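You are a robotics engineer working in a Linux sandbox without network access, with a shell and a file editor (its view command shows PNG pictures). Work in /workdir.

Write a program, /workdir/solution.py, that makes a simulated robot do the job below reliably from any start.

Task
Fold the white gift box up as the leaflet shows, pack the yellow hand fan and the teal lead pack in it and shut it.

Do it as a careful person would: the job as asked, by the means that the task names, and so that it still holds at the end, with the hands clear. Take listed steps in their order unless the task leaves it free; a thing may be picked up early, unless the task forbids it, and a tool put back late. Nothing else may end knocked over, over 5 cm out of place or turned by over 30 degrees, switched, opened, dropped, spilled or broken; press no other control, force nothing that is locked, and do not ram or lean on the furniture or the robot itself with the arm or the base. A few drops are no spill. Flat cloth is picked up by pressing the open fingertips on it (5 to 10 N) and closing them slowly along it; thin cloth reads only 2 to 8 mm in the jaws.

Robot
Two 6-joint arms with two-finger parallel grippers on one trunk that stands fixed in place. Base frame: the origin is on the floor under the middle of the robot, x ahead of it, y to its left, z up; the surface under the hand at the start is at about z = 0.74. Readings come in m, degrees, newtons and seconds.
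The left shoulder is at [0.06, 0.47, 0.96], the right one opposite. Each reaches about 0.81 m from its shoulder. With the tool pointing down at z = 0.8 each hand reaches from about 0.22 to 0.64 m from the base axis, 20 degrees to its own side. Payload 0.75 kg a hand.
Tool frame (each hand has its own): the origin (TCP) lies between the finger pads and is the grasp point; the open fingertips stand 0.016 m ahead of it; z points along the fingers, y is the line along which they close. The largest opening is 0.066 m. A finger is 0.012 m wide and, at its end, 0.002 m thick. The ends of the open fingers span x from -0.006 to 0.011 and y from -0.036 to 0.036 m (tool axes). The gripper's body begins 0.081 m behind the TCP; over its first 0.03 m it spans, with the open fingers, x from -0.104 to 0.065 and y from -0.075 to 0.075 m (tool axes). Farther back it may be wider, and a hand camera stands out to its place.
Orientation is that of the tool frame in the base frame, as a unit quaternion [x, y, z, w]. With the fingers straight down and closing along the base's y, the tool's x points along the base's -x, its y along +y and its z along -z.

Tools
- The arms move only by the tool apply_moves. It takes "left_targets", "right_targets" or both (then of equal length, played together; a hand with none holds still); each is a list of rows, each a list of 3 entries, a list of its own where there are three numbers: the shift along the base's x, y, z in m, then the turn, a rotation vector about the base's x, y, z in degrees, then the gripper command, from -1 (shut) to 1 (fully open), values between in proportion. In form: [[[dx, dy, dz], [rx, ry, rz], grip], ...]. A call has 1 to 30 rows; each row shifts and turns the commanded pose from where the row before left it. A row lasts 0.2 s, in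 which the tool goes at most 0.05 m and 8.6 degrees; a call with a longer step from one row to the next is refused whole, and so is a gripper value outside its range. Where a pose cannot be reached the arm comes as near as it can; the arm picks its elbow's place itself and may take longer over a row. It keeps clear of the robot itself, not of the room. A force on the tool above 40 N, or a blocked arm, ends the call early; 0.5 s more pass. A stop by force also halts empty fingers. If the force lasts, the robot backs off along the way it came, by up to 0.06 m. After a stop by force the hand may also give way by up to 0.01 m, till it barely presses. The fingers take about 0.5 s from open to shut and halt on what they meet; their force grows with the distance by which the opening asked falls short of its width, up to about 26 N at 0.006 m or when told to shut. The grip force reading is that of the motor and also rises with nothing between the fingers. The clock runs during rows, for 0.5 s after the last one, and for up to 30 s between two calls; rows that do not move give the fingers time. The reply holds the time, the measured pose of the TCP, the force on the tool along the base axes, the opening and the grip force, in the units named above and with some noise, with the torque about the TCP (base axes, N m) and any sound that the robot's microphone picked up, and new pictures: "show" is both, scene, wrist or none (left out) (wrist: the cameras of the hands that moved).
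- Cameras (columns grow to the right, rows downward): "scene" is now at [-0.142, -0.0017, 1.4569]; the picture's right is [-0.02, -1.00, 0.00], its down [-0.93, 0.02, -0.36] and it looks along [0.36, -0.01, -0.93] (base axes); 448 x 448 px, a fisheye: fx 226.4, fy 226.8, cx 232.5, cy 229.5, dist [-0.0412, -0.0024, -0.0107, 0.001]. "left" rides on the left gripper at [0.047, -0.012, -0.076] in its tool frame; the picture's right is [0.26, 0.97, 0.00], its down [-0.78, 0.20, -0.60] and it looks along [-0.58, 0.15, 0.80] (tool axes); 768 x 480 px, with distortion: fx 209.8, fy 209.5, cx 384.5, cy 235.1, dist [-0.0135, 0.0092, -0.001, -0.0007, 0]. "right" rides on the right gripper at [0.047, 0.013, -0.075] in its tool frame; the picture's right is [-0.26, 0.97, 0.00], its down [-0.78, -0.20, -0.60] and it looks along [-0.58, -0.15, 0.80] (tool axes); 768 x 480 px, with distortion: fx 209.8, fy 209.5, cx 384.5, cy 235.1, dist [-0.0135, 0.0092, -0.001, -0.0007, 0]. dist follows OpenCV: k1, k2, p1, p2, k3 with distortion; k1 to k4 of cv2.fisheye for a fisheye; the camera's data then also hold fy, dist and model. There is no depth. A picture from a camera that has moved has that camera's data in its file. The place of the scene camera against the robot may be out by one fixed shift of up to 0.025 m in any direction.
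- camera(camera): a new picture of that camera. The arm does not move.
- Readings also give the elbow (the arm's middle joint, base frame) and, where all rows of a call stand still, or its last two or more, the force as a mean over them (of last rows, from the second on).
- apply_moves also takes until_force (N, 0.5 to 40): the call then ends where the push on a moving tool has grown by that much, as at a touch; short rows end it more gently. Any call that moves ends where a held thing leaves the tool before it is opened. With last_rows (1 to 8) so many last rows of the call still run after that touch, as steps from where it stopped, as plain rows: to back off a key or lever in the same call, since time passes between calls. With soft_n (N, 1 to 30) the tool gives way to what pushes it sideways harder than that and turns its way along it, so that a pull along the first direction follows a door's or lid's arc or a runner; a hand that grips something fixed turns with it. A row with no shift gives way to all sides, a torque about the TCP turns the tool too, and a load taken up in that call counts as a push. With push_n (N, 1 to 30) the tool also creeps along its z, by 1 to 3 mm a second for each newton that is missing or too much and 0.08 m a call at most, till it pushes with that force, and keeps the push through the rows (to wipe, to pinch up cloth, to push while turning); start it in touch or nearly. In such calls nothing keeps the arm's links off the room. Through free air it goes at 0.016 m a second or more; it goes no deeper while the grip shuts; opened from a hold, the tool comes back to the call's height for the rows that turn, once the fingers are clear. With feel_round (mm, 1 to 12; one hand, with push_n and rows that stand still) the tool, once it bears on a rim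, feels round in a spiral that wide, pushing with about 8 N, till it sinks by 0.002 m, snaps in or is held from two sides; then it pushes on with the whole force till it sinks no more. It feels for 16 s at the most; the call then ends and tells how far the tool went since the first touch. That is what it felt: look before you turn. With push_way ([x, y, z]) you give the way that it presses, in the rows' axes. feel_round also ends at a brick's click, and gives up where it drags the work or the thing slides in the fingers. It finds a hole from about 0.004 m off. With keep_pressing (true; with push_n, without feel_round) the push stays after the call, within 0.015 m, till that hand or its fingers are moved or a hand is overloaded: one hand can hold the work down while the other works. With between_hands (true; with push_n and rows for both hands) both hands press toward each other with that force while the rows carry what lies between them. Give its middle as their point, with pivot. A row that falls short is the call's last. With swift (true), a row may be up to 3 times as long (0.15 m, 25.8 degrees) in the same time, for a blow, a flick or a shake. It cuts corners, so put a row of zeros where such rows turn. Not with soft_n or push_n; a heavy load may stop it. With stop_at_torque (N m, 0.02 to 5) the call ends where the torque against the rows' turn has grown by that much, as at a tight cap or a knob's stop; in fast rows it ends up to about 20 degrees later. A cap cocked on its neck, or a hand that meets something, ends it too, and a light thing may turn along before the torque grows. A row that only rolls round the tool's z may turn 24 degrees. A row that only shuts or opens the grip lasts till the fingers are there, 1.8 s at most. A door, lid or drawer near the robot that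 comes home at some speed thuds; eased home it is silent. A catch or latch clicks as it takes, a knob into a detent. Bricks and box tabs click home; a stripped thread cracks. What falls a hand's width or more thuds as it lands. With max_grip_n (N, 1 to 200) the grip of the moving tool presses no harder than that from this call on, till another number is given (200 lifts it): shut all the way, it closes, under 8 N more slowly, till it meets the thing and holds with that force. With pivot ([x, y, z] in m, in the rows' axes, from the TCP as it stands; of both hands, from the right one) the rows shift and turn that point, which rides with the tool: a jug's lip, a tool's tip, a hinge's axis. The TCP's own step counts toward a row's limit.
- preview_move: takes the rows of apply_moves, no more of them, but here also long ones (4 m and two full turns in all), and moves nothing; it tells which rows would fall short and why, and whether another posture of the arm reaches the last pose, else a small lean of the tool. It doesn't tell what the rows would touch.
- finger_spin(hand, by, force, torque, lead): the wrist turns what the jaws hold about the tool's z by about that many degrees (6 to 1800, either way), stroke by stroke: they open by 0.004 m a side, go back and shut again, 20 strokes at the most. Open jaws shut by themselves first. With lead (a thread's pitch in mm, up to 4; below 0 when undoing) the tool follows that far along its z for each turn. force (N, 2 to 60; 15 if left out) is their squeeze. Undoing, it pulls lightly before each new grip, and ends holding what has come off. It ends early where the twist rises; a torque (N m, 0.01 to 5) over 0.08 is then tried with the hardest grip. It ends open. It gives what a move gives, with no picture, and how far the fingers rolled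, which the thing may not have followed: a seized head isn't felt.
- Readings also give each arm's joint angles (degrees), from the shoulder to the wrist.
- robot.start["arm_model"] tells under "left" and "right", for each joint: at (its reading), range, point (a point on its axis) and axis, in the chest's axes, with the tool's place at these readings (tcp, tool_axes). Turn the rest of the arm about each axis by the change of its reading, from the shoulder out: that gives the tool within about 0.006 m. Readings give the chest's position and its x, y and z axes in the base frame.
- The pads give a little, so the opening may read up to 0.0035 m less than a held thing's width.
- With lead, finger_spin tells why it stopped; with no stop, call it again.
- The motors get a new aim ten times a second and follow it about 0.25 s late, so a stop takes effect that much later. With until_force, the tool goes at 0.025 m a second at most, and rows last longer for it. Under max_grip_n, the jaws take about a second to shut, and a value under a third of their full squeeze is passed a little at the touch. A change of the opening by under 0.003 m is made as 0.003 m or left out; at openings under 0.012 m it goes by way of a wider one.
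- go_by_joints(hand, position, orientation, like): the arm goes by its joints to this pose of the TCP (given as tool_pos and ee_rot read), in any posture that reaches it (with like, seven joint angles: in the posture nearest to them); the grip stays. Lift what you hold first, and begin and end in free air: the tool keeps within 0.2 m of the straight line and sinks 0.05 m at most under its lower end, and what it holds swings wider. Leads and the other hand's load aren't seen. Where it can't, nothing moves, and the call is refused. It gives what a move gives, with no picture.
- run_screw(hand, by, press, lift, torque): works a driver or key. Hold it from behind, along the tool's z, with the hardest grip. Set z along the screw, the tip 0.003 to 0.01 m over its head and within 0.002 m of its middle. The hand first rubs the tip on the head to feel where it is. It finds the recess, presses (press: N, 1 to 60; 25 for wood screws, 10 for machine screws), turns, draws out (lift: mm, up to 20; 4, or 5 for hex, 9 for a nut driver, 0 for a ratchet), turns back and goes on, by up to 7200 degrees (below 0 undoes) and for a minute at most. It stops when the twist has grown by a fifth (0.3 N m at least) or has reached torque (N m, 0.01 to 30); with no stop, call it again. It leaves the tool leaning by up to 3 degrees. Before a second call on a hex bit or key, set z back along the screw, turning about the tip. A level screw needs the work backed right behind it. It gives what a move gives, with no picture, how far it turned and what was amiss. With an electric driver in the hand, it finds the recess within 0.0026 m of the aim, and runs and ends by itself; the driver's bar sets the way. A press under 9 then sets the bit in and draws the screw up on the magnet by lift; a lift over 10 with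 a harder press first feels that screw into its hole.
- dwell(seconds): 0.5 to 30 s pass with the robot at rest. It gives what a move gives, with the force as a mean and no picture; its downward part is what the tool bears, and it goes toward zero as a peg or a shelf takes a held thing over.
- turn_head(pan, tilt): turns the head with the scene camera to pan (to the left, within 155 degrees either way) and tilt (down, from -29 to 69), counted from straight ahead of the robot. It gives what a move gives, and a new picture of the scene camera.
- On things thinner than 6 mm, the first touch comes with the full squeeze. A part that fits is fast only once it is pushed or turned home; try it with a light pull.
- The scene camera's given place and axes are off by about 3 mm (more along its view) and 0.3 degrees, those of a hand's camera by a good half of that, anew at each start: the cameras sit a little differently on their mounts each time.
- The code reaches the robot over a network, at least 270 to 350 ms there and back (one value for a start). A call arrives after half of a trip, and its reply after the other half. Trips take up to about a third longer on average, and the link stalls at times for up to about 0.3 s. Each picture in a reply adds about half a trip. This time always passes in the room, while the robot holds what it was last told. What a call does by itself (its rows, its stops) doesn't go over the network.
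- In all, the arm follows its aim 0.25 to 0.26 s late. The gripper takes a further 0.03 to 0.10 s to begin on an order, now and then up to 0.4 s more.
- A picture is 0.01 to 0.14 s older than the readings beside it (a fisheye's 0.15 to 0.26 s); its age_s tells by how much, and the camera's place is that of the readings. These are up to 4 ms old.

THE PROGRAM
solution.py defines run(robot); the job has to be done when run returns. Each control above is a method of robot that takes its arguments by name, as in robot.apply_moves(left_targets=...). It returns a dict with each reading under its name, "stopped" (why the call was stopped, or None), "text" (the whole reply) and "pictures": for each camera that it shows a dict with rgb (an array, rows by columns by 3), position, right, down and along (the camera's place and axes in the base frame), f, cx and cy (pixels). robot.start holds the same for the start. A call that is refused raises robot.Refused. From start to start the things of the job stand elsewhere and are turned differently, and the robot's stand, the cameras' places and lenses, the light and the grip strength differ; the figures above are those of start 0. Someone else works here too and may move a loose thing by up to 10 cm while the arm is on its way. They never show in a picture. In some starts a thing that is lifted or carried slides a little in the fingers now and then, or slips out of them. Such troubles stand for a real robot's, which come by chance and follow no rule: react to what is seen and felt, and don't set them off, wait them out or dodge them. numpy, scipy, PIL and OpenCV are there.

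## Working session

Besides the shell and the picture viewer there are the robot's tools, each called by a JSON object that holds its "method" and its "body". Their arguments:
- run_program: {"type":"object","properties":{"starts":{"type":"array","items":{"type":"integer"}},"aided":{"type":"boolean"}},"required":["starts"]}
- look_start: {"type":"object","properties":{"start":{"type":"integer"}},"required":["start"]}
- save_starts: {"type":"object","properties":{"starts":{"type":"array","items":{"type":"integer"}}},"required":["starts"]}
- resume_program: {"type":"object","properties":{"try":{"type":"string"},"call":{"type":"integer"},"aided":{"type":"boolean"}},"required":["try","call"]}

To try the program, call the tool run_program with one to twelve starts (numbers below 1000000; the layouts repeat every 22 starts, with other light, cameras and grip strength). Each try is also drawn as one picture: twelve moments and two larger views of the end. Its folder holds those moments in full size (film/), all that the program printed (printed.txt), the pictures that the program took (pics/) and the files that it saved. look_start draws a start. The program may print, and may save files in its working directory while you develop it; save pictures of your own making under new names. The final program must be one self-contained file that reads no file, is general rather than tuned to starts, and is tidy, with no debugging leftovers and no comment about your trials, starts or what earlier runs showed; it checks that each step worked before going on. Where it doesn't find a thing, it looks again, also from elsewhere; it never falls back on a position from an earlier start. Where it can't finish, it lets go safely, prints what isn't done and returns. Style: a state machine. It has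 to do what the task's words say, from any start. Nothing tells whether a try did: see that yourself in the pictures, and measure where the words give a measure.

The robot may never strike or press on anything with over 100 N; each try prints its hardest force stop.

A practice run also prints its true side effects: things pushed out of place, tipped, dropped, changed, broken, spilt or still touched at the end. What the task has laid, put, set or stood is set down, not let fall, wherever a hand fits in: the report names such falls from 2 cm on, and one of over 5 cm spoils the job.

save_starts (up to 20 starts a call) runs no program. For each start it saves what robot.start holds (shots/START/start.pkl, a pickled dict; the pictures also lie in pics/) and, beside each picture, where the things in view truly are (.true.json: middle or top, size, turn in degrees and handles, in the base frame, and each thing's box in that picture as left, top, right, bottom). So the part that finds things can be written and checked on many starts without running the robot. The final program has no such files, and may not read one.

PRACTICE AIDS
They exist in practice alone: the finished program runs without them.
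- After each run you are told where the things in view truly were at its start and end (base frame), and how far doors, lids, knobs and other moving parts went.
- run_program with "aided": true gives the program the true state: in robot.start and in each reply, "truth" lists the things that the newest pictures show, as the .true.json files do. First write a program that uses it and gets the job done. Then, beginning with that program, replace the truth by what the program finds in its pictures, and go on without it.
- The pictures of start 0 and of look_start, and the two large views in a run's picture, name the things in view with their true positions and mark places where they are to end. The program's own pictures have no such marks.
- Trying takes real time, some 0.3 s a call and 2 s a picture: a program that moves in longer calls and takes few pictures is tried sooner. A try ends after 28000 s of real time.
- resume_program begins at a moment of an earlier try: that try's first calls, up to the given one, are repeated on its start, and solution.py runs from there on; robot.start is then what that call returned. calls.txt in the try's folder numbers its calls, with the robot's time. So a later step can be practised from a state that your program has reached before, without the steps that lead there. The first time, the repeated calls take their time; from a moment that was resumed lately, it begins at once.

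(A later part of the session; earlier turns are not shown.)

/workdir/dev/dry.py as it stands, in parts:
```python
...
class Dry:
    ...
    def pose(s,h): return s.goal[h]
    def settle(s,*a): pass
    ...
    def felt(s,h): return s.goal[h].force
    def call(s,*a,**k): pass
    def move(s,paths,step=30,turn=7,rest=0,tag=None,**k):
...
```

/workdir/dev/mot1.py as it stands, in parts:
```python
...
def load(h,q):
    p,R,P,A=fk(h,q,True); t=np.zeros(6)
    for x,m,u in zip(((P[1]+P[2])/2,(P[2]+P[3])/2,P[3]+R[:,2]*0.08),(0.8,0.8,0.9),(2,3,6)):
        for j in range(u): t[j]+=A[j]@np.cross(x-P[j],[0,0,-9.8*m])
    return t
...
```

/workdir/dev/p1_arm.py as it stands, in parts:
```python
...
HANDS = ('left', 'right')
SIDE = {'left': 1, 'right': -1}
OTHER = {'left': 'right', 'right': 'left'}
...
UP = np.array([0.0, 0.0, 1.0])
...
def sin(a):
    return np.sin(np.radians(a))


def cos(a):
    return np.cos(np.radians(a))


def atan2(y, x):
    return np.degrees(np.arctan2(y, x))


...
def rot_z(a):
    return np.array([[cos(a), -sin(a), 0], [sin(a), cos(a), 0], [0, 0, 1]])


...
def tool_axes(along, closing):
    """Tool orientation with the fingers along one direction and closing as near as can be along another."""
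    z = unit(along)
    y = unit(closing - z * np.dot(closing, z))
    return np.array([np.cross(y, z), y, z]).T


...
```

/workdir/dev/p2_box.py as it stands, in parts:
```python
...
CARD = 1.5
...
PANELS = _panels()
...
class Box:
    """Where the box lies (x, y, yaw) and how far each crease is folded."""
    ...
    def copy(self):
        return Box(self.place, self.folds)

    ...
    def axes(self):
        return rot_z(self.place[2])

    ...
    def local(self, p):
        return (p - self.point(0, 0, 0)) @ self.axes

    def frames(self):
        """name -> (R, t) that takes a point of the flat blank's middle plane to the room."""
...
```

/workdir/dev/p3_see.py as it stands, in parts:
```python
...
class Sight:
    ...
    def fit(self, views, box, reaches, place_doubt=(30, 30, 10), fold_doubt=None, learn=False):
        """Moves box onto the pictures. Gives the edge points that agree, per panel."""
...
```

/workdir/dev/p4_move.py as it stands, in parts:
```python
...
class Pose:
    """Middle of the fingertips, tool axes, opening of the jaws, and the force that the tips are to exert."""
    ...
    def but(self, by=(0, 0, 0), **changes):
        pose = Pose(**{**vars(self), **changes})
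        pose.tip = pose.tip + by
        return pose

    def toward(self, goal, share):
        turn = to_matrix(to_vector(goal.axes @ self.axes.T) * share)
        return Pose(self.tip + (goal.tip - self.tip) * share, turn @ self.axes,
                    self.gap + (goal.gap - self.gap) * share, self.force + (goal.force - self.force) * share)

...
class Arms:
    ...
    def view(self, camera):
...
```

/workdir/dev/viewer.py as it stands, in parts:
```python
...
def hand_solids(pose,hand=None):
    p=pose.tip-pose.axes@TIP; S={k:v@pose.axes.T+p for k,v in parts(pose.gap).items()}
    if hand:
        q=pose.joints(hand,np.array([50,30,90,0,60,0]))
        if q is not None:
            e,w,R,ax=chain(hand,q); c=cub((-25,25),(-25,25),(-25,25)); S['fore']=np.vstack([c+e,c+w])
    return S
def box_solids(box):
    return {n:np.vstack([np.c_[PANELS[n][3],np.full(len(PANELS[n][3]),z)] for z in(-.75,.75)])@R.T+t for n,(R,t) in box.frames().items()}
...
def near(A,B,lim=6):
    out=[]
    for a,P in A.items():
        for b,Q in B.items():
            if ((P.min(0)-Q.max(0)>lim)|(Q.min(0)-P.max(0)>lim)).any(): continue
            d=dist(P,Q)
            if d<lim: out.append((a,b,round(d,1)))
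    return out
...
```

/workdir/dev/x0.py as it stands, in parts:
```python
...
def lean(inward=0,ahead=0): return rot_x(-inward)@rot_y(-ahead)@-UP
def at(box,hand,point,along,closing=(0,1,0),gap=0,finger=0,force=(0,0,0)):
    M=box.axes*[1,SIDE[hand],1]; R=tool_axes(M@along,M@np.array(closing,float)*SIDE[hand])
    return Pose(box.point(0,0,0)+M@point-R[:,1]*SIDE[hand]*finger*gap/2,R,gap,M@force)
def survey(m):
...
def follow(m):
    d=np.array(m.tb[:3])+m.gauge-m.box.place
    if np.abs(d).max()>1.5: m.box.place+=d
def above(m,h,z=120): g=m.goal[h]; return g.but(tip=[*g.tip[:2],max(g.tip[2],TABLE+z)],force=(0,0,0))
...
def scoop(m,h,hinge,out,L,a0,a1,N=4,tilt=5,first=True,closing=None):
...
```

View /workdir/start0/pics/000_scene.png

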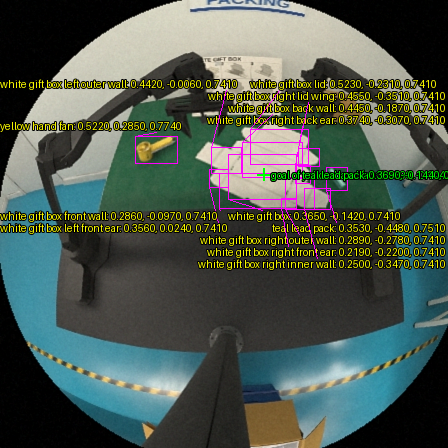

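```bash
cd /workdir && cat dev/dry.py && cat dev/viewer.py && cat dev/x2.py && cat shots/2/pics/*scene*.true.json | head -c 3000
```

```text
"""dry.py x,y,yaw file.py func eyes : kinematic dry run, reports reach and clearance, draws the end pose of each move"""
import sys,os
exec(open(os.path.dirname(os.path.abspath(__file__))+'/viewer.py').read().split("if __name__")[0])
np.set_printoptions(precision=1,suppress=True,linewidth=200)
class Dry:
    def __init__(s,place):
        s.box=Box(place); s.gauge=np.zeros(3); s.tb=place; s.tf=dict.fromkeys(FOLDS,20.); s.quiet=False; s.ims=[]; s.tag=''; s.t=0; s.n=0; s.eyes=''; s.only=None
        s.goal={h:Pose([330,SIDE[h]*330,960],tool_axes(-UP,np.array([0,1.,0])),66) for h in HANDS}; s.q={h:s.goal[h].joints(h,np.array([50,30,90,0,60,50])) for h in HANDS}
        s.reply={'text':'','stopped':None}
    def pose(s,h): return s.goal[h]
    def settle(s,*a): pass
    def gap(s,h): return s.goal[h].gap
    def felt(s,h): return s.goal[h].force
    def call(s,*a,**k): pass
    def move(s,paths,step=30,turn=7,rest=0,tag=None,**k):
        s.tag=tag or s.tag; s.n+=1; W={}
        paths={h:p if isinstance(p,list) else [p] for h,p in paths.items()}
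        for i in range(max(map(len,paths.values()))):
            legs={h:(s.goal[h],p[min(i,len(p)-1)]) for h,p in paths.items()}
            n=1+int(max(max(np.linalg.norm(b.tip-a.tip)/step,np.linalg.norm(to_vector(b.axes@a.axes.T))/turn) for a,b in legs.values())); s.t+=n*.2
            for j in range(1,n+1):
                for h,(a,b) in legs.items():
                    s.goal[h]=a.toward(b,j/n); q=s.goal[h].joints(h,s.q[h])
                    if q is None: W[h+' UNREACH']=s.goal[h].tip; continue
                    if (q<JOINT_MIN).any() or (q>JOINT_MAX).any(): W[h+' LIMIT']=q
                    if abs(q[4])<12: W[h+' singular']=q
                    if q[2]<32: W[h+' stretched']=q
                    s.q[h]=q
                if j==n or j%3==0:
                    S={h:hand_solids(s.goal[h],h) for h in HANDS}
                    hits=[('L'+a,'R'+b,d) for a,b,d in near(S['left'],S['right'],15)]
                    for h in paths: hits+=[(h[0]+a,b,d) for a,b,d in near(S[h],ROOM,10) if not(a[0]=='f' and b=='table' and (S[h][a][4:,2].min()>744))]
                    for a,b,d in hits: W[a+'/'+b]=min(W.get(a+'/'+b,99),d)
        s.t+=0.9+rest*.2
        if W: print(s.n,s.tag,W)
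        if s.only is None or s.n in s.only: s.ims+=[draw(getattr(s,"shape",s.box),s.goal,s.box.axes@EYES[e],text='%d %s'%(s.n,s.tag),size=(260,240),scale=.6) for e in s.eyes]
        return True
if __name__=='__main__':
    m=Dry(list(map(float,sys.argv[1].split(','))))
    for f in sys.argv[2].split(','): exec(open(f'{D}/{f}').read())
    m.eyes=sys.argv[4] if len(sys.argv)>4 else ''
    if len(sys.argv)>5: m.only=list(map(int,sys.argv[5:]))
    eval(sys.argv[3]+'(m)'); print('time',m.t)
    if m.ims: sheet(m.ims,5 if len(m.eyes)==1 else 4)
import os,pickle,sys
D=os.path.dirname(os.path.abspath(__file__))
if 'Pose' not in globals():
    for f in('p1_arm','p2_box','p3_see','p4_move'): exec(open(f'{D}/{f}.py').read())
from scipy.spatial import ConvexHull
def cub(x,y,z): return np.array([[a,b,c] for a in x for b in y for c in z],float)
def parts(gap):
    P={}
    for s in(1,-1):
        P['f%+d'%s]=np.vstack([cub((-3.5,8.5),(0,2),(16,)),cub((-32,32),(5,26),(-50,)),cub((-25,25),(5,22),(-78,))])*[1,s,1]+[0,s*gap/2,0]
    P['rail']=cub((-33,28),(-75,75),(-78,-101)); P['cam']=cub((28,65),(-25,25),(-72,-95)); P['d405']=cub((-104,-33),(-22,22),(-88,-135)); P['body']=cub((-30,30),(-30,30),(-101,-200))
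    return P
def hand_solids(pose,hand=None):
    p=pose.tip-pose.axes@TIP; S={k:v@pose.axes.T+p for k,v in parts(pose.gap).items()}
    if hand:
        q=pose.joints(hand,np.array([50,30,90,0,60,0]))
        if q is not None:
            e,w,R,ax=chain(hand,q); c=cub((-25,25),(-25,25),(-25,25)); S['fore']=np.vstack([c+e,c+w])
    return S
def box_solids(box):
    return {n:np.vstack([np.c_[PANELS[n][3],np.full(len(PANELS[n][3]),z)] for z in(-.75,.75)])@R.T+t for n,(R,t) in box.frames().items()}
def dist(A,B):
    """GJK-like (Frank-Wolfe) distance between convex point sets; 0 when they overlap"""
    x=A.mean(0)-B.mean(0); S=[]
    from scipy.optimize import nnls
    for i in range(30):
        s=A[np.argmin(A@x)]-B[np.argmax(B@x)]
        if x@x-x@s<1e-2*max(np.linalg.norm(x),1e-3): break
        S.append(s); M=np.array(S).T; w,_=nnls(np.vstack([M,np.full(len(S),1e4)]),np.r_[0,0,0,1e4]); x=M@w/w.sum(); S=[a for a,b in zip(S,w) if b>0]
        if x@x<1e-4: return 0.
    return float(np.linalg.norm(x))
def near(A,B,lim=6):
    out=[]
    for a,P in A.items():
        for b,Q in B.items():
            if ((P.min(0)-Q.max(0)>lim)|(Q.min(0)-P.max(0)>lim)).any(): continue
            d=dist(P,Q)
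            if d<lim: out.append((a,b,round(d,1)))
    return out
ROOM={'table':cub((100,800),(-700,700),(700,740)),'plate':cub((-100,180),(-600,600),(810,830))}
def draw(box,poses,eye,centre=None,size=(330,300),scale=0.8,text=''):
    eye=unit(eye); r=unit(np.cross(UP if abs(eye[2])<.99 else [1,0,0],eye)); u=np.cross(eye,r); c=box.point(20,0,80) if centre is None else centre
    im=np.full((size[1],size[0],3),(60,110,60),np.uint8); Z=np.full(im.shape[:2],-1e9)
    S=[(v,(255,255,255) if 'ear' not in n and 'wing' not in n else (200,220,255)) for n,v in box_solids(box).items()]+[(cub((100,180),(-300,300),(810,830)),(60,60,60))]
    for h,p in poses.items(): S+=[(v,((230,120,90) if h=='left' else (90,120,230)) if k[0]=='f' and k!='fore' else (130,130,140)) for k,v in hand_solids(p,h).items()]
    for v,col in S:
        H=ConvexHull(v,qhull_options='QJ'); q=np.c_[size[0]/2+(v-c)@r*scale,size[1]/2-(v-c)@u*scale,(v-c)@eye]
        for t,e in zip(H.simplices,H.equations):
            if e[:3]@eye<=1e-3: continue
            m=np.zeros(im.shape[:2],np.uint8); cv2.fillConvexPoly(m,np.round(q[t,:2]*8).astype(np.int32),1,shift=3); yy,xx=np.nonzero(m)
            if not len(yy): continue
            try: k=np.linalg.solve(np.c_[q[t,:2],np.ones(3)],q[t,2])
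            except Exception: continue
            z=np.clip(k[0]*xx+k[1]*yy+k[2],q[t,2].min(),q[t,2].max()); ok=z>Z[yy,xx]; Z[yy[ok],xx[ok]]=z[ok]
            im[yy[ok],xx[ok]]=np.array(col)*(0.62+0.38*(e[:3]@unit(eye+0.7*u+0.4*r)))
    cv2.putText(im,text,(3,12),0,.4,(255,255,0)); return im
def sheet(ims,cols,name='/workdir/v.png'):
    ims=ims+[np.zeros_like(ims[0])]*(-len(ims)%cols)
    cv2.imwrite(name,np.vstack([np.hstack(ims[i:i+cols]) for i in range(0,len(ims),cols)])[...,::-1])
def logged(l):
    r=l['r']; P={}
    for h in HANDS:
        p,R=forward(h,joint_readings(r,h)+l['error'][h][:6]); P[h]=Pose(p+R@TIP,R,r[h+'_width']*1000)
    b=Box(np.array(l['tb'][:3],float)+l.get('gauge',0),{n:l['tf'].get(n,0) for n in FOLDS}); return b,P
EYES={'f':[-1,0,0.001],'l':[0,1,0.001],'r':[0,-1,0.001],'t':[0,0,1],'a':[-1,0.8,0.8],'b':[-1,-0.8,0.8],'c':[0.6,1,0.7],'k':[1,0,0.001]}
if __name__=='__main__':
    import glob
    L=pickle.load(open(sorted(glob.glob(f'/workdir/runs/{sys.argv[1]}*'))[-1]+'/log.pkl','rb')); ims=[]
    for a in sys.argv[3:]:
        for i in (range(*map(int,a.split(':'))) if ':' in a else [int(a)]):
            l=[l for k,l in enumerate(L) if l.get('n',k+1)==i][0]; b,P=logged(l)
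            ims+=[draw(b,P,b.axes@EYES[e],text='%d %s'%(i,l['tag'])) for e in sys.argv[2]]
    sheet(ims,4 if len(sys.argv[2])!=3 else 3)
def front(m):
    b=m.box; h='left'; hold(m,'right',20,-90)
    scoop(m,h,(-53.5,100),(-1,0,0),75,0,25,closing=(1,0,0))
    scoop(m,h,(-53.5,100),(-1,0,0),75,2,50,tilt=8,first=False,closing=(1,0,0)); follow(m)
    def B(a,r=65): return at(b,h,[-53.5-r*cos(a)-2*sin(a),100,r*sin(a)],lean(0,max(12-max(a-80,0)*.5,-12)),(1,0,0),66,-1)
    last=m.tf['front']; m.quiet=True
    m.move({h:[B(last,90),B(max(last-8,3),82),B(max(last-8,3),73)]},step=10)
    for a in(90,130,160,177):
        C=lambda c:B(c,np.interp(c,[0,70,100],[73,68,62]))
        m.move({h:[C(c) for c in np.arange(last,a,10)]+[C(a)]},step=10,tag='to%d'%a,rest=2)
        m.quiet=False; m.move({h:m.goal[h]}); m.quiet=True
        last=a*0.5-20
        m.move({h:[C(c) for c in np.arange(a,last,-10)]+[C(last)]},step=12,tag='back',rest=2)
    m.move({h:[above(m,h),above(m,h)]},show='both')
    D=lambda a:at(b,h,[-53.5-62*cos(a),100,62*sin(a)+3],lean(0,-10),(1,0,0),0)
    m.move({h:[D(120).but([0,0,60]),D(120)]},step=20)
    for a in(60,30,2):
        m.move({h:[D(c) for c in np.arange(120,a,-10)]+[D(a)]},step=12,tag='open%d'%a,rest=2)
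        m.move({h:[D(c) for c in np.arange(a,121,10)]},step=12,tag='back',rest=2)
def back(m):
    b=m.box; h='left'; hold(m,'right',-10,-70)
    scoop(m,h,(88,116),(0,1,0),48,0,25)
    scoop(m,h,(88,116),(0,1,0),48,4,95,tilt=15,first=False); follow(m)
    def G(a,gap,e=58,out=0,psi=45):
        R=rot_y(-a); u=np.array([0,cos(e),sin(e)]); d=-(u*cos(psi)+np.array([sin(psi),0,0]))
        return at(b,h,np.array([53.5,116,.75])+R@(np.array([42,0,0])+u*20-d*out),R@d,R@np.array([0,sin(e),-cos(e)]),gap)
    m.move({h:[above(m,h,90),G(0,30,out=70),G(0,30,out=35),G(0,30)]},step=15,tag='in',show='wrist')
    m.move({h:[G(0,0)]},step=15,tag='pinch',rest=3)
    for a in(20,40,60,80,90): m.move({h:[G(a-10,0),G(a,0)]},turn=4,tag='wall%d'%a,rest=2,show='scene')
    m.move({h:[G(90,0)]},turn=4,rest=10,show='both')
    m.move({h:[G(90,40),G(80,40,out=20),G(70,40,out=70)]},step=15,tag='release',rest=10,show='both')
def side(m):
    b=m.box; h='left'; hold(m,'right',0,-150)
    scoop(m,h,(0,198),(0,1,0),73.5,0,25)
    scoop(m,h,(0,198),(0,1,0),73.5,2,90,tilt=15,first=False); follow(m)
    def G(o,i,gap=0,r=50,tool=None,finger=0,off=0):
        t=(o+i)/2; p=np.array([0,118.2+75.1*cos(o)+4.7*cos(t)+r*cos(i)+off*sin(i),.75+75.1*sin(o)+4.7*sin(t)+r*sin(i)-off*cos(i)]); a=i if tool is None else tool
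        return at(b,h,p,[0,-cos(a),-sin(a)],[0,sin(a),-cos(a)],gap,finger)
    m.move({h:[G(0,45,36,r=100),G(0,45,36)]},step=15,tag='in',show='wrist')
    m.move({h:G(0,45)},tag='pinch',rest=3)
    for o,i in((20,60),(50,80),(90,100),(100,110)): m.move({h:G(o,i)},step=10,turn=4,tag='lift%d'%o,rest=2)
    m.move({h:[G(100,110,0,finger=1),G(100,110,30,finger=1)]},tag='open',rest=2,show='both')
    for o,i,t in((100,135,85),(100,160,85),(100,180,90),(100,210,95),(100,240,100)): m.move({h:G(o,i,30,tool=t,finger=1,off=2)},step=8,turn=4,tag='roll%d'%i,rest=2)
    m.move({h:[G(95,210,30,tool=100,finger=1,off=2),G(90,170,30,tool=100,finger=1,off=2),G(70,130,30,tool=90,finger=1,off=2),G(50,100,30,r=110,tool=90,finger=1,off=20)]},step=10,tag='release',rest=8,show='both')
def body(m):
    b=survey(m)
    {341:front,312:back,287:side}[m.tb[0]](m)
{"time_s": 0.0, "things": [{"name": "white gift box", "centre": [0.312, 0.018, 0.741], "size": [0.236, 0.107, 0.002], "yaw": -86.0, "tilt": 0, "foot_top_z": [0.74, 0.742], "box": [243, 292, 310, 335]}, {"name": "yellow hand fan", "centre": [0.448, 0.446, 0.774], "size": [0.188, 0.06, 0.067], "yaw": -15.0, "tilt": 0, "foot_top_z": [0.74, 0.807], "box": [175, 244, 205, 270]}, {"name": "white gift box inside", "top": [0.316, 0.018, 0.742], "size": [0.197, 0.081], "yaw": -86.0}, {"name": "teal lead pack", "centre": [0.44, -0.285, 0.751], "size": [0.09, 0.024, 0.022], "yaw": -155.0, "tilt": 0, "foot_top_z": [0.74, 0.762], "box": [344, 290, 362, 314]}, {"name": "white gift box left back ear", "centre": [0.393, 0.163, 0.741], "handles": [[0.388, 0.181, 0.741]], "moves": "turns", "axis": [1.0, 0.06, 0.0], "pivot": [0.397, 0.14, 0.741], "now": 0.0, "shut_open": [90.0, 0.0], "box": [241, 280, 255, 294]}, {"name": "white gift box left lid wing", "centre":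 [0.484, 0.167, 0.741], "handles": [[0.492, 0.199, 0.741]], "moves": "turns", "axis": [1.0, 0.06, 0.0], "pivot": [0.485, 0.139, 0.741], "now": 0.0, "shut_open": [90.0, 0.0], "box": [245, 262, 262, 280]}, {"name": "white gift box left inner wall", "centre": [0.298, 0.253, 0.741], "handles": [[0.296, 0.282, 0.741]], "moves": "turns", "axis": [1.0, 0.06, 0.0], "pivot": [0.3, 0.216, 0.741], "now": 0.0, "shut_open": [90.0, 0.0], "box": [204, 286, 231, 311]}, {"name": "white gift box right outer wall", "centre": [0.322, -0.138, 0.741], "moves": "turns", "axis": [-1.0, -0.06, 0.0], "pivot": [0.32, -0.1, 0.741], "now": -0.0, "shut_open": [90.0, 0.0], "box": [305, 306, 328, 337]}, {"name": "white gift box right back ear", "centre": [0.41, -0.116, 0.741], "handles": [[0.407, -0.134, 0.741]], "moves": "turns", "axis": [-1.0, -0.06, 0.0], "pivot": [0.411, -0.092, 0.741], "now": 0.0, "shut_open": [90.0, 0.0], "box": [308, 291, 322, 310]}, {"name": "white gift box left wall top", "centre": [0.3, 0.214, 0.741], "moves": "turns", "axis": [1.0, 0.06, 0.0], "pivot": [0.301, 0.211, 0.741], "now": 0.0, "shut_open": [90.0, 0.0]}, {"name": "white gift box back wall", "centre": [0.403, 0.024, 0.741], "moves": "turns", "axis": [0.06, -1.0, 0.0], "pivot": [0.366, 0.021, 0.741], "now": -0.0, "shut_open": [90.0, 0.0], "box": [251, 277, 311, 310]}, {"name": "white gift box right wall top", "centre": [0.324, -0.177, 0.741], "moves": "turns", "axis": [-1.0, -0.06, 0.0], "pivot": [0.324, -0.175, 0.741], "now": 0.0, "shut_open": [90.0, 0.0]}, {"name": "white gift box left outer wall", "centre": [0.303, 0.174, 0.741], "moves": "turns", "axis": [1.0, 0.06, 0.0], "pivot": [0.305, 0.136, 0.741], "now": -0.0, "shut_open": [90.0, 0.0], "box": [223, 289, 251, 317]}, {"name": "white gift box right front ear",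 "centre": [0.232, -0.127, 0.741], "handles": [[0.237, -0.144, 0.741]], "moves": "turns", "axis": [-1.0, -0.06, 0.0], "pivot": [0.228, -0.103, 0.741], "now": -0.0, "shut_open": [90.0, 0.0], "box": [301, 330, 317, 347]}, {"name": "white gift b
```

```bash
cd /workdir && python3 -c "
import json,glob
d=json.load(open(glob.glob('shots/2/pics/*scene*.true.json')[0]))
for t in d['things']:
    t.pop('box',None); print(t)
" | cut -c1-260; tail -40 runs/015_start5/printed.txt | cut -c1-250; ls runs/015_start5
```

```text
{'name': 'white gift box', 'centre': [0.312, 0.018, 0.741], 'size': [0.236, 0.107, 0.002], 'yaw': -86.0, 'tilt': 0, 'foot_top_z': [0.74, 0.742]}
{'name': 'yellow hand fan', 'centre': [0.448, 0.446, 0.774], 'size': [0.188, 0.06, 0.067], 'yaw': -15.0, 'tilt': 0, 'foot_top_z': [0.74, 0.807]}
{'name': 'white gift box inside', 'top': [0.316, 0.018, 0.742], 'size': [0.197, 0.081], 'yaw': -86.0}
{'name': 'teal lead pack', 'centre': [0.44, -0.285, 0.751], 'size': [0.09, 0.024, 0.022], 'yaw': -155.0, 'tilt': 0, 'foot_top_z': [0.74, 0.762]}
{'name': 'white gift box left back ear', 'centre': [0.393, 0.163, 0.741], 'handles': [[0.388, 0.181, 0.741]], 'moves': 'turns', 'axis': [1.0, 0.06, 0.0], 'pivot': [0.397, 0.14, 0.741], 'now': 0.0, 'shut_open': [90.0, 0.0]}
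{'name': 'white gift box left lid wing', 'centre': [0.484, 0.167, 0.741], 'handles': [[0.492, 0.199, 0.741]], 'moves': 'turns', 'axis': [1.0, 0.06, 0.0], 'pivot': [0.485, 0.139, 0.741], 'now': 0.0, 'shut_open': [90.0, 0.0]}
{'name': 'white gift box left inner wall', 'centre': [0.298, 0.253, 0.741], 'handles': [[0.296, 0.282, 0.741]], 'moves': 'turns', 'axis': [1.0, 0.06, 0.0], 'pivot': [0.3, 0.216, 0.741], 'now': 0.0, 'shut_open': [90.0, 0.0]}
{'name': 'white gift box right outer wall', 'centre': [0.322, -0.138, 0.741], 'moves': 'turns', 'axis': [-1.0, -0.06, 0.0], 'pivot': [0.32, -0.1, 0.741], 'now': -0.0, 'shut_open': [90.0, 0.0]}
{'name': 'white gift box right back ear', 'centre': [0.41, -0.116, 0.741], 'handles': [[0.407, -0.134, 0.741]], 'moves': 'turns', 'axis': [-1.0, -0.06, 0.0], 'pivot': [0.411, -0.092, 0.741], 'now': 0.0, 'shut_open': [90.0, 0.0]}
{'name': 'white gift box left wall top', 'centre': [0.3, 0.214, 0.741], 'moves': 'turns', 'axis': [1.0, 0.06, 0.0], 'pivot': [0.301, 0.211, 0.741], 'now': 0.0, 'shut_open': [90.0, 0.0]}
{'name': 'white gift box back wall', 'centre': [0.403, 0.024, 0.741], 'moves': 'turns', 'axis': [0.06, -1.0, 0.0], 'pivot': [0.366, 0.021, 0.741], 'now': -0.0, 'shut_open': [90.0, 0.0]}
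{'name': 'white gift box right wall top', 'centre': [0.324, -0.177, 0.741], 'moves': 'turns', 'axis': [-1.0, -0.06, 0.0], 'pivot': [0.324, -0.175, 0.741], 'now': 0.0, 'shut_open': [90.0, 0.0]}
{'name': 'white gift box left outer wall', 'centre': [0.303, 0.174, 0.741], 'moves': 'turns', 'axis': [1.0, 0.06, 0.0], 'pivot': [0.305, 0.136, 0.741], 'now': -0.0, 'shut_open': [90.0, 0.0]}
{'name': 'white gift box right front ear', 'centre': [0.232, -0.127, 0.741], 'handles': [[0.237, -0.144, 0.741]], 'moves': 'turns', 'axis': [-1.0, -0.06, 0.0], 'pivot': [0.228, -0.103, 0.741], 'now': -0.0, 'shut_open': [90.0, 0.0]}
{'name': 'white gift box front wall', 'centre': [0.222, 0.013, 0.741], 'moves': 'turns', 'axis': [-0.06, 1.0, 0.0], 'pivot': [0.259, 0.015, 0.741], 'now': -0.0, 'shut_open': [90.0, 0.0]}
{'name': 'white gift box right inner wall', 'centre': [0.327, -0.216, 0.741], 'handles': [[0.329, -0.246, 0.741]], 'moves': 'turns', 'axis': [-1.0, -0.06, 0.0], 'pivot': [0.325, -0.18, 0.741], 'now': 0.0, 'shut_open': [90.0, 0.0]}
N 4 tilt 5 gap 66 x0 -133.0 0.4/0.0(5.8|2.9) 0.9/0.3(7.9|2.1) 1.8/1.0(8.9|0.1) 3.5/2.5(9.9|-0.4) 6.5/5.2(10.4|-0.6) 11.1/0.9(13.4|-2.1) (343, 76, -25.0, 0)
N 4 tilt 0 gap 0 x0 -135.3 0.5/0.7(11.7|1.8) 0.4/0.7(12.4|0.4) 2.5/2.6(12.4|0.7) 4.4/4.4(12.7|0.7) 7.9/0.9(14.2|0.5) (344, 76, -26.0, 0)
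N 8 tilt 4 gap 66 x0 -116.4 1.5/0.5(1.4|3.1) 1.8/0.8(2.1|1.8) 3.0/2.1(2.7|0.4) 5.7/4.7(3.5|0.8) 7.3/6.3(3.6|0.1) 9.4/8.5(4.4|-0.4) 11.8/10.4(4.9|-0.9) 15.5/0.0(6.0|-1.2) (348, 74, -28.0, 0)
N 8 tilt 0 gap 0 x0 -114.6 1.5/0.0(1.2|0.9) 4.0/0.0(3.0|0.6) 6.7/0.0(4.4|-0.0) (348, 74, -28.0, 0)
real 48.897255420684814
calls.txt
film
film.png
log.pkl
pics
printed.txt
solution.py
```

```bash
cd /workdir && python3 dev/dry.py 312,18,4 x0.py,x4.py zfold ar 12 13 14 15 16 17 18 19 20 21
```

```text
time 62.60000000000003
```

View /workdir/v.png

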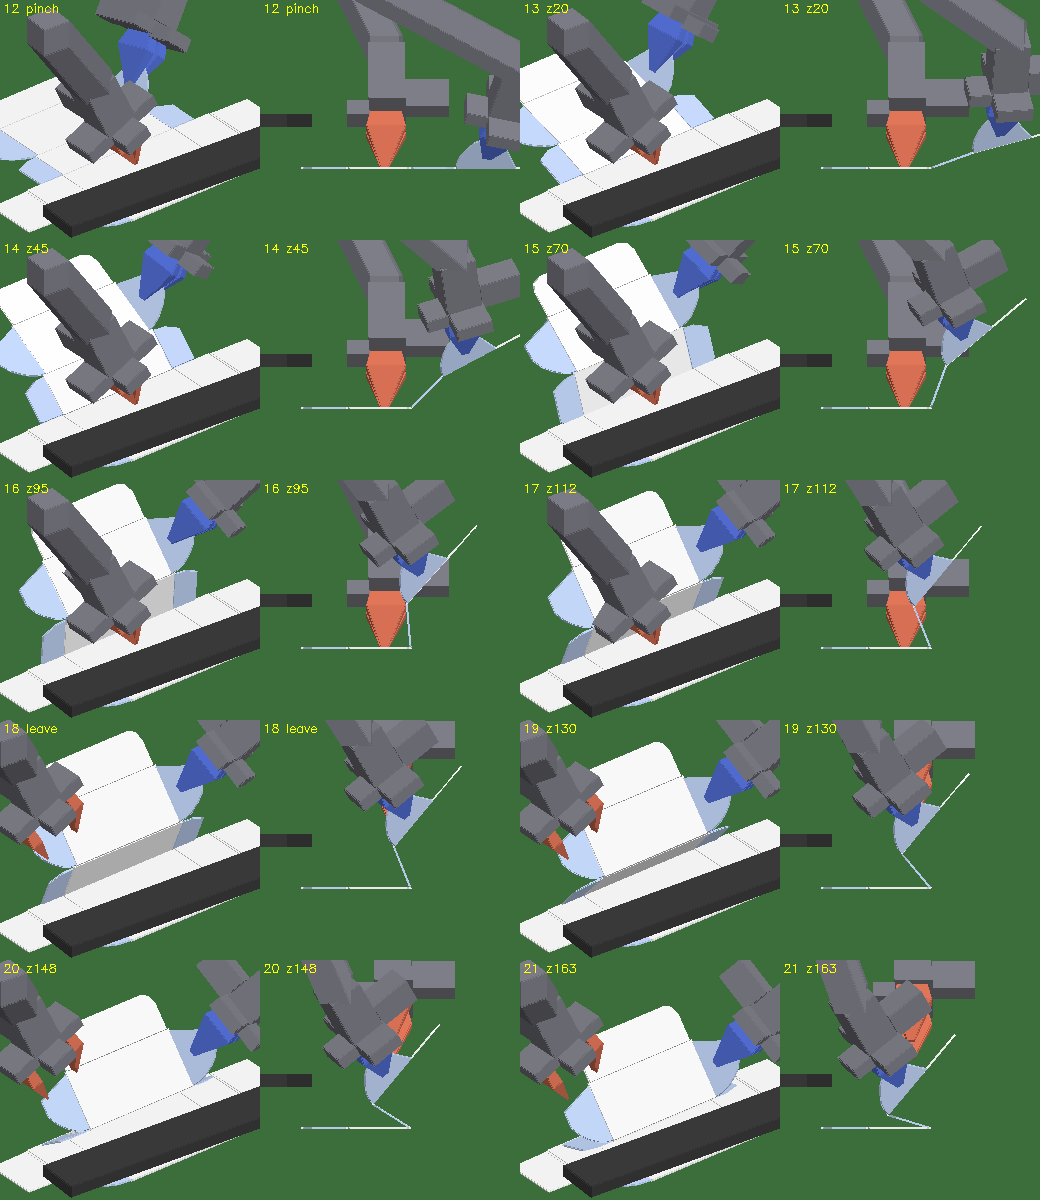

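```bash
cd /workdir && python3 - <<'E'
s=open('dev/dry.py').read()
s=s.replace("""        s.t+=0.9+rest*.2
""","""        s.t+=0.9+rest*.2
        B=box_solids(getattr(s,'shape',s.box))
        for h in HANDS:
            for a,b,d in near(hand_solids(s.goal[h],h),B,4):
                if a[0]!='f' or a=='fore' or (d<.01 and os.environ.get('F')): W[h[0]+a+'/'+b]=d
""")
open('dev/dry.py','w').write(s)
E
cat > dev/x4.py <<'E'
def folded(box,hand,**folds):
    b=box.copy()
    for k,v in folds.items(): k=k.replace('_',' '); b.folds[k if k in b.folds else hand+' '+k]=v
    return b
def on(box,hand,panel,point,along,closing,gap=0,finger=0,force=(0,0,0)):
    R,t=box.frames()[panel if panel in PANELS else hand+' '+panel]; M=R*[1,SIDE[hand],1]
    A=tool_axes(M@along,M@np.array(closing,float)*SIDE[hand])
    return Pose(t+M@point-A[:,1]*SIDE[hand]*finger*gap/2,A,gap,(box.axes*[1,SIDE[hand],1])@force)
def spring(length,a): return np.sign(a)*1.9*length/1000*np.radians(min(abs(a),0.41*abs(a)+7.7))
def press(m,h,x,y,N,along,closing=(0,1,0),gap=0):
    P=at(m.box,h,[x,y,CARD],along,closing,gap); q=m.quiet; m.quiet=True
    g=above(m,h); mid=g.toward(P.but([0,0,110]),.5)
    if np.array(closing)[1]<-.5 and g.axes[1,1]>0: mid=mid.but(axes=tool_axes(mid.axes[:,2],np.array([SIDE[h],0,0.])))
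    m.move({h:[g,mid,P.but([0,0,110]),P.but([0,0,8])]},tag='hold'); m.settle(h)
    m.move({h:[P,P.but(force=[0,0,-N])]},step=4); m.quiet=q
def zfold(m):
    b=m.box; h='right'; o='left'
    press(m,o,-12,0,20,lean(20,10),(0,-1,0))
    scoop(m,h,(190,110),(0,1,0),65.5,0,25,N=3.5)
    scoop(m,h,(190,110),(0,1,0),65.5,4,85,N=3,tilt=15,first=False); follow(m)
    def G(a,lid,gap=0,w=48,out=0,psi=15,C=0,load=1):
        d=np.array([-sin(psi),-cos(psi),0]); N=load*(spring(232,a)-spring(220,lid-a))/0.075
        B=folded(b,h,back=a,lid=lid-a,wing=w); m.shape=B
        return on(B,h,'wing',np.array([180,132,0])-d*out,d,(0,0,-1),gap,0,N*np.array([-sin(a),0,cos(a)])-C*np.array([cos(a),0,sin(a)]))
    m.move({h:[above(m,h,90),G(0,0,24,out=75),G(0,0,24)]},step=15,tag='in',show='wrist')
    m.move({h:[G(0,0,0)]},tag='pinch',rest=2)
    for a,l,C in((20,15,0),(45,28,1),(70,40,3),(95,46,6),(108,47,10)): m.move({h:G(a,l,C=C)},step=8,turn=4,tag='z%d'%a,rest=1,show='scene' if a==45 else 'none')
    m.move({o:[m.goal[o].but(force=(0,0,0)),m.goal[o].but([-30,40,110],force=(0,0,0)),m.goal[o].but([-30,230,130],force=(0,0,0),gap=66)]},tag='leave',show='wrist')
    for a,l,C in((130,50,7),(148,50,4),(163,50,2)): m.move({h:G(a,l,C=C)},step=8,turn=4,tag='z%d'%a,rest=1)
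    m.move({h:[G(140,43,C=3,load=.7),G(115,36,C=3,load=.35),G(88,28,load=0)]},step=10,tag='back',rest=1)
    m.move({h:[G(88,28,load=0,w=0)]},tag='flat',rest=1)
    m.move({h:[G(88,28,load=0,w=20),G(88,28,40,load=0,w=20),G(88,28,40,load=0,w=20,out=80)]},step=15,tag='release',rest=3,show='both')
def side(m,h='left'):
    b=m.box; press(m,OTHER[h],0,0,20,lean(25,0))
    scoop(m,h,(0,198),(0,1,0),73.5,0,25,N=3.5)
    scoop(m,h,(0,198),(0,1,0),73.5,4,85,N=2.5,tilt=15,first=False); follow(m)
    def G(o,i,gap=0,r=50,tool=None,finger=0,off=0,force=(0,0,0),t=None):
        t=(o+i)/2 if t is None else t; p=np.array([0,118.2+75.1*cos(o)+4.7*cos(t)+r*cos(i)+off*sin(i),.75+75.1*sin(o)+4.7*sin(t)+r*sin(i)-off*cos(i)]); a=i if tool is None else tool
        m.shape=folded(b,h,outer=o,top=t-o,inner=i-t)
        return at(b,h,p,[0,-cos(a),-sin(a)],[0,-sin(a),cos(a)] if 0 else [0,sin(a),-cos(a)],gap,finger,force)
    m.move({h:[G(0,45,36,r=100,t=0),G(0,45,36,t=0)]},step=15,tag='in',show='wrist')
    m.move({h:G(0,45,t=0)},tag='pinch',rest=3)
    for o,i in((20,55),(50,75),(90,100)): m.move({h:G(o,i)},step=10,turn=4,tag='lift%d'%o,rest=1)
    m.move({h:[G(70,95),G(48,90)]},step=10,turn=4,tag='ease',rest=1)
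    m.move({h:[G(48,90,30),G(48,90,30,r=90),G(48,90,66,r=90,tool=50,finger=-1,off=20),G(48,90,66,r=48,tool=50,finger=-1,off=12)]},step=15,tag='regrip',rest=2,show='both')
    for o,i,t,g in((70,125,50,66),(88,155,55,66),(90,180,60,62),(90,205,68,54),(90,230,78,40),(90,250,86,24),(90,265,90,12),(90,270,90,7)):
        m.move({h:G(o,i,g,r=48,tool=t,finger=-1,off=1)},step=8,turn=4,tag='roll%d'%i,rest=2,show='scene' if i==205 else 'none')
    m.move({h:m.goal[h].but(gap=4)},tag='squeeze',rest=3,show='both')
    m.move({h:[m.goal[h].but(gap=50),m.goal[h].but([0,0,80],gap=50)]},step=10,tag='release',rest=8,show='both')
def front(m):
    b=m.box; h='left'; o='right'; Y=45; press(m,o,20,10,20,lean(32,0))
    scoop(m,h,(-53.5,Y),(-1,0,0),75,0,25,closing=(1,0,0))
    scoop(m,h,(-53.5,Y),(-1,0,0),75,2,50,tilt=8,first=False,closing=(1,0,0)); follow(m)
def body(m):
    b=survey(m)
    {341:front,312:zfold,287:side}[m.tb[0]](m)
E
python3 dev/dry.py 312,18,4 x0.py,x4.py zfold; python3 dev/dry.py 287,-13,-6 x0.py,x4.py side f 11 12 13 14 15 16 17 18 19 20 21 22 23 24 25 26;  python3 dev/dry.py 341,78,-24 x0.py,x4.py front
```

```text
1 hold {'ld405/plate': 0.0}
2 hold {'ld405/plate': 0.0}
18 leave {'ld405/plate': 0.0}
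time 66.40000000000003
24 roll265 {'Lrail/Rrail': 11.8}
25 roll270 {'Lrail/Rrail': 13.2}
26 squeeze {'Lrail/Rrail': 13.2}
27 release {'Lrail/Rrail': 13.2}
time 69.1
3 app {'lrail/plate': 10.0}
4 land {'lrail/plate': 0.0}
5 rise25 {'lrail/plate': 1.8}
7 app {'lf-1/plate': 8.7, 'lrail/plate': 9.2}
8 land {'lrail/plate': 0.0}
9 rise50 {'lrail/plate': 0.0}
time 29.400000000000002
```

```bash
cd /workdir && python3 - <<'E'
s=open('dev/x4.py').read()
s=s.replace("press(m,o,-12,0,20,lean(20,10),(0,-1,0))","press(m,o,-15,0,20,lean(20,12))")
s=s.replace("(70,40,3),(95,46,6),(108,47,10)","(70,35,3),(95,37,6),(108,38,10)").replace("((130,50,7),(148,50,4)","((130,45,7),(148,50,4)")
s=s.replace("m.goal[o].but([-30,40,110],force=(0,0,0)),m.goal[o].but([-30,230,130],force=(0,0,0),gap=66)","m.goal[o].but([-20,40,110],force=(0,0,0)),m.goal[o].but([-20,250,150],force=(0,0,0),gap=66)")
s=s.replace("press(m,OTHER[h],0,0,20,lean(25,0))","press(m,OTHER[h],0,-20,20,lean(28,0))")
s=s.replace("""def front(m):
    b=m.box;""","""def drag(m,target,N=5):
    b=m.box; P=lambda B,h,f=(0,0,0):at(B,h,[0,85,CARD],lean(8,0)).but(force=np.array(f)-UP*N)
    m.move({h:[above(m,h),P(b,h).but([0,0,90],force=(0,0,0)),P(b,h).but([0,0,8],force=(0,0,0))] for h in HANDS},tag='drag'); m.settle(*HANDS)
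    m.move({h:[P(b,h).but(force=(0,0,0)),P(b,h)] for h in HANDS},step=4)
    on0={h:b.local(m.pose(h).tip) for h in HANDS}; f={h:np.zeros(3) for h in HANDS}
    for k in range(4):
        goal=Box(target)
        m.move({h:[P(Box(b.place+(goal.place-b.place)*t),h,f[h]) for t in np.linspace(0,1,6)] for h in HANDS},step=12,turn=3,rest=1)
        t={h:m.pose(h).tip for h in HANDS}; d=t['left']-t['right']; d0=on0['left']-on0['right']
        yaw=atan2(d[1],d[0])-atan2(d0[1],d0[0]); c=(t['left']+t['right'])/2-rot_z(yaw)@(on0['left']+on0['right'])/2
        b.place[:]=c[0],c[1],yaw; f={h:m.felt(h)*[1,1,0] for h in HANDS}; print('est',b.place-m.gauge)
        if np.abs(b.place-target).max()<3: break
    m.move({h:[P(b,h),P(b,h).but(force=(0,0,0)),P(b,h).but([0,0,15],force=(0,0,0)),P(b,h).but([0,SIDE[h]*40,110],force=(0,0,0),gap=66)] for h in HANDS},step=15,show='wrist')
    V=[m.view(h) for h in HANDS]; n=m.sight.fit(V,b,(20,12,6,3)); print('seen',b.place-m.gauge,sum(n.values()))
def front(m):
    drag(m,[375,0,0])
    b=m.box;""")
s=s.replace("""first=False,closing=(1,0,0)); follow(m)
def body""","""first=False,closing=(1,0,0)); follow(m)
    def B(a,r=65): return at(b,h,[-53.5-r*cos(a)-2*sin(a),Y,r*sin(a)],lean(8,max(12-max(a-80,0)*.5,-12)),(1,0,0),66,-1)
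    last=m.tf['front']; m.quiet=True
    m.move({h:[B(last,90),B(max(last-8,3),82),B(max(last-8,3),73)]},step=10)
    m.move({h:[B(c,np.interp(c,[0,70,100],[73,68,62])) for c in np.arange(last,80,10)]},step=10,tag='up',rest=2,show='both')
    m.move({h:[B(c,np.interp(c,[0,70,100],[73,68,62])) for c in np.arange(80,20,-10)]},step=10,tag='back',rest=2,show='both')
def body""")
open('dev/x4.py','w').write(s)
s=open('dev/dry.py').read()
s=s.replace("    def call(s,*a,**k): pass\n","    def call(s,*a,**k): pass\n    def view(s,h): return None\n    class sight:\n        fit=lambda *a,**k:{}\n")
open('dev/dry.py','w').write(s)
E
python3 dev/dry.py 312,18,4 x0.py,x4.py zfold;  python3 dev/dry.py 341,78,-24 x0.py,x4.py front; python3 dev/dry.py 287,-13,-6 x0.py,x4.py side f 11 12 13 14 15 16 17 18 19 20 21 22 23 24 25 26; ./mk p1_arm.py p2_box.py p3_see.py p4_move.py dbg.py x0.py x4.py
```

```text
time 63.800000000000026
est [375.   0.   0.]
seen [375.   0.   0.] 0
12 land {'lrail/plate': 6.8}
15 release {'lf-1/plate': 7.5}
time 50.49999999999997
23 roll250 {'Lrail/Rrail': 3.0}
24 roll265 {'Lrail/Rrail': 0.0}
25 roll270 {'Lrail/Rrail': 0.0}
26 squeeze {'Lrail/Rrail': 0.0}
27 release {'Lrail/Rrail': 0.0}
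time 69.1
```

View /workdir/v.png

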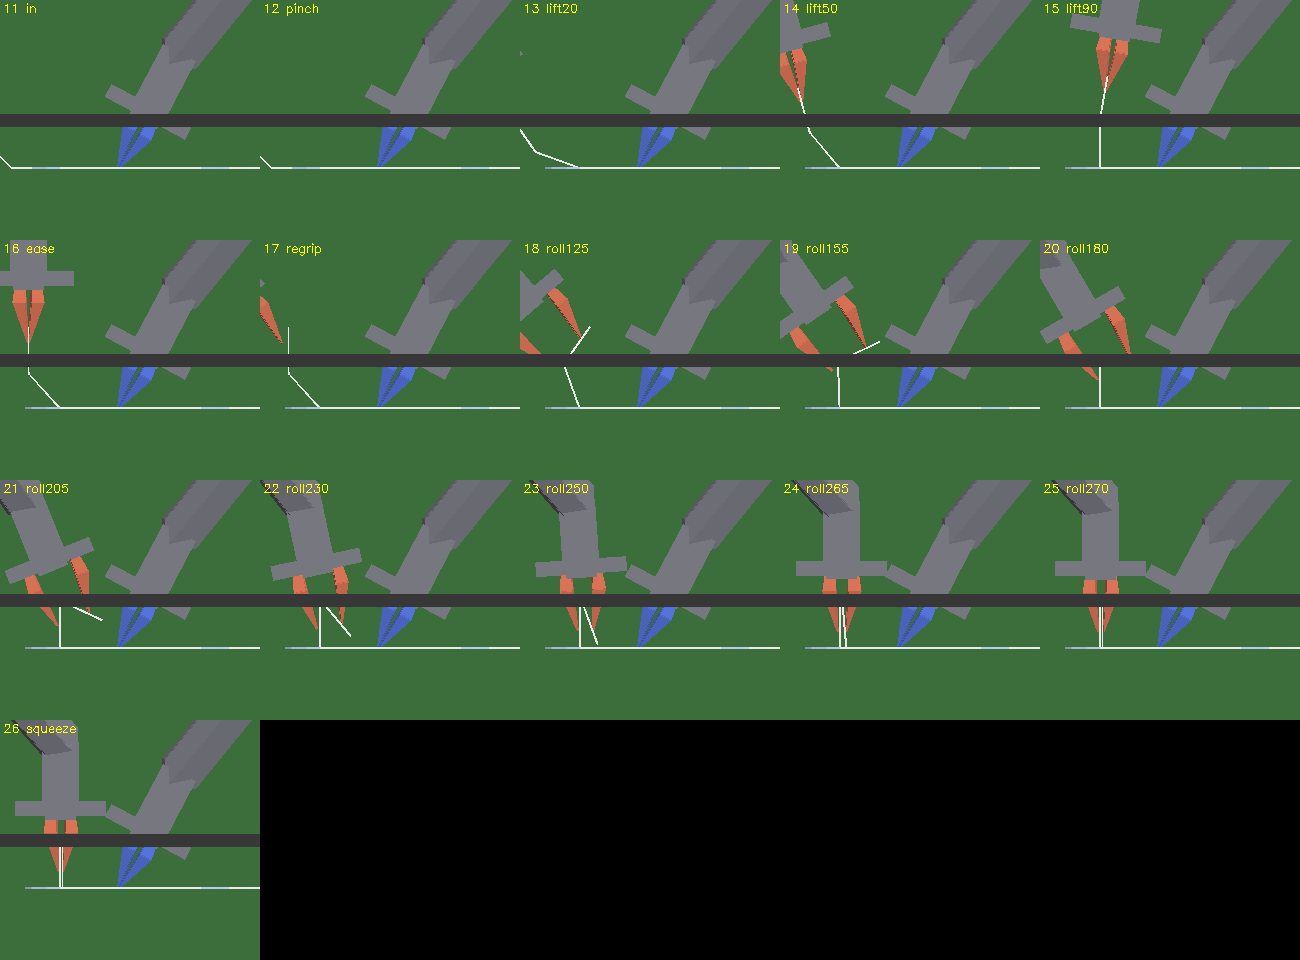

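```bash
cd /workdir && sed -i 's/press(m,OTHER\[h\],0,-20,20,lean(28,0))/press(m,OTHER[h],0,15,20,lean(26,0))/' dev/x4.py && python3 dev/dry.py 287,-13,-6 x0.py,x4.py side && ./mk p1_arm.py p2_box.py p3_see.py p4_move.py dbg.py x0.py x4.py
```

```text
time 69.1
```

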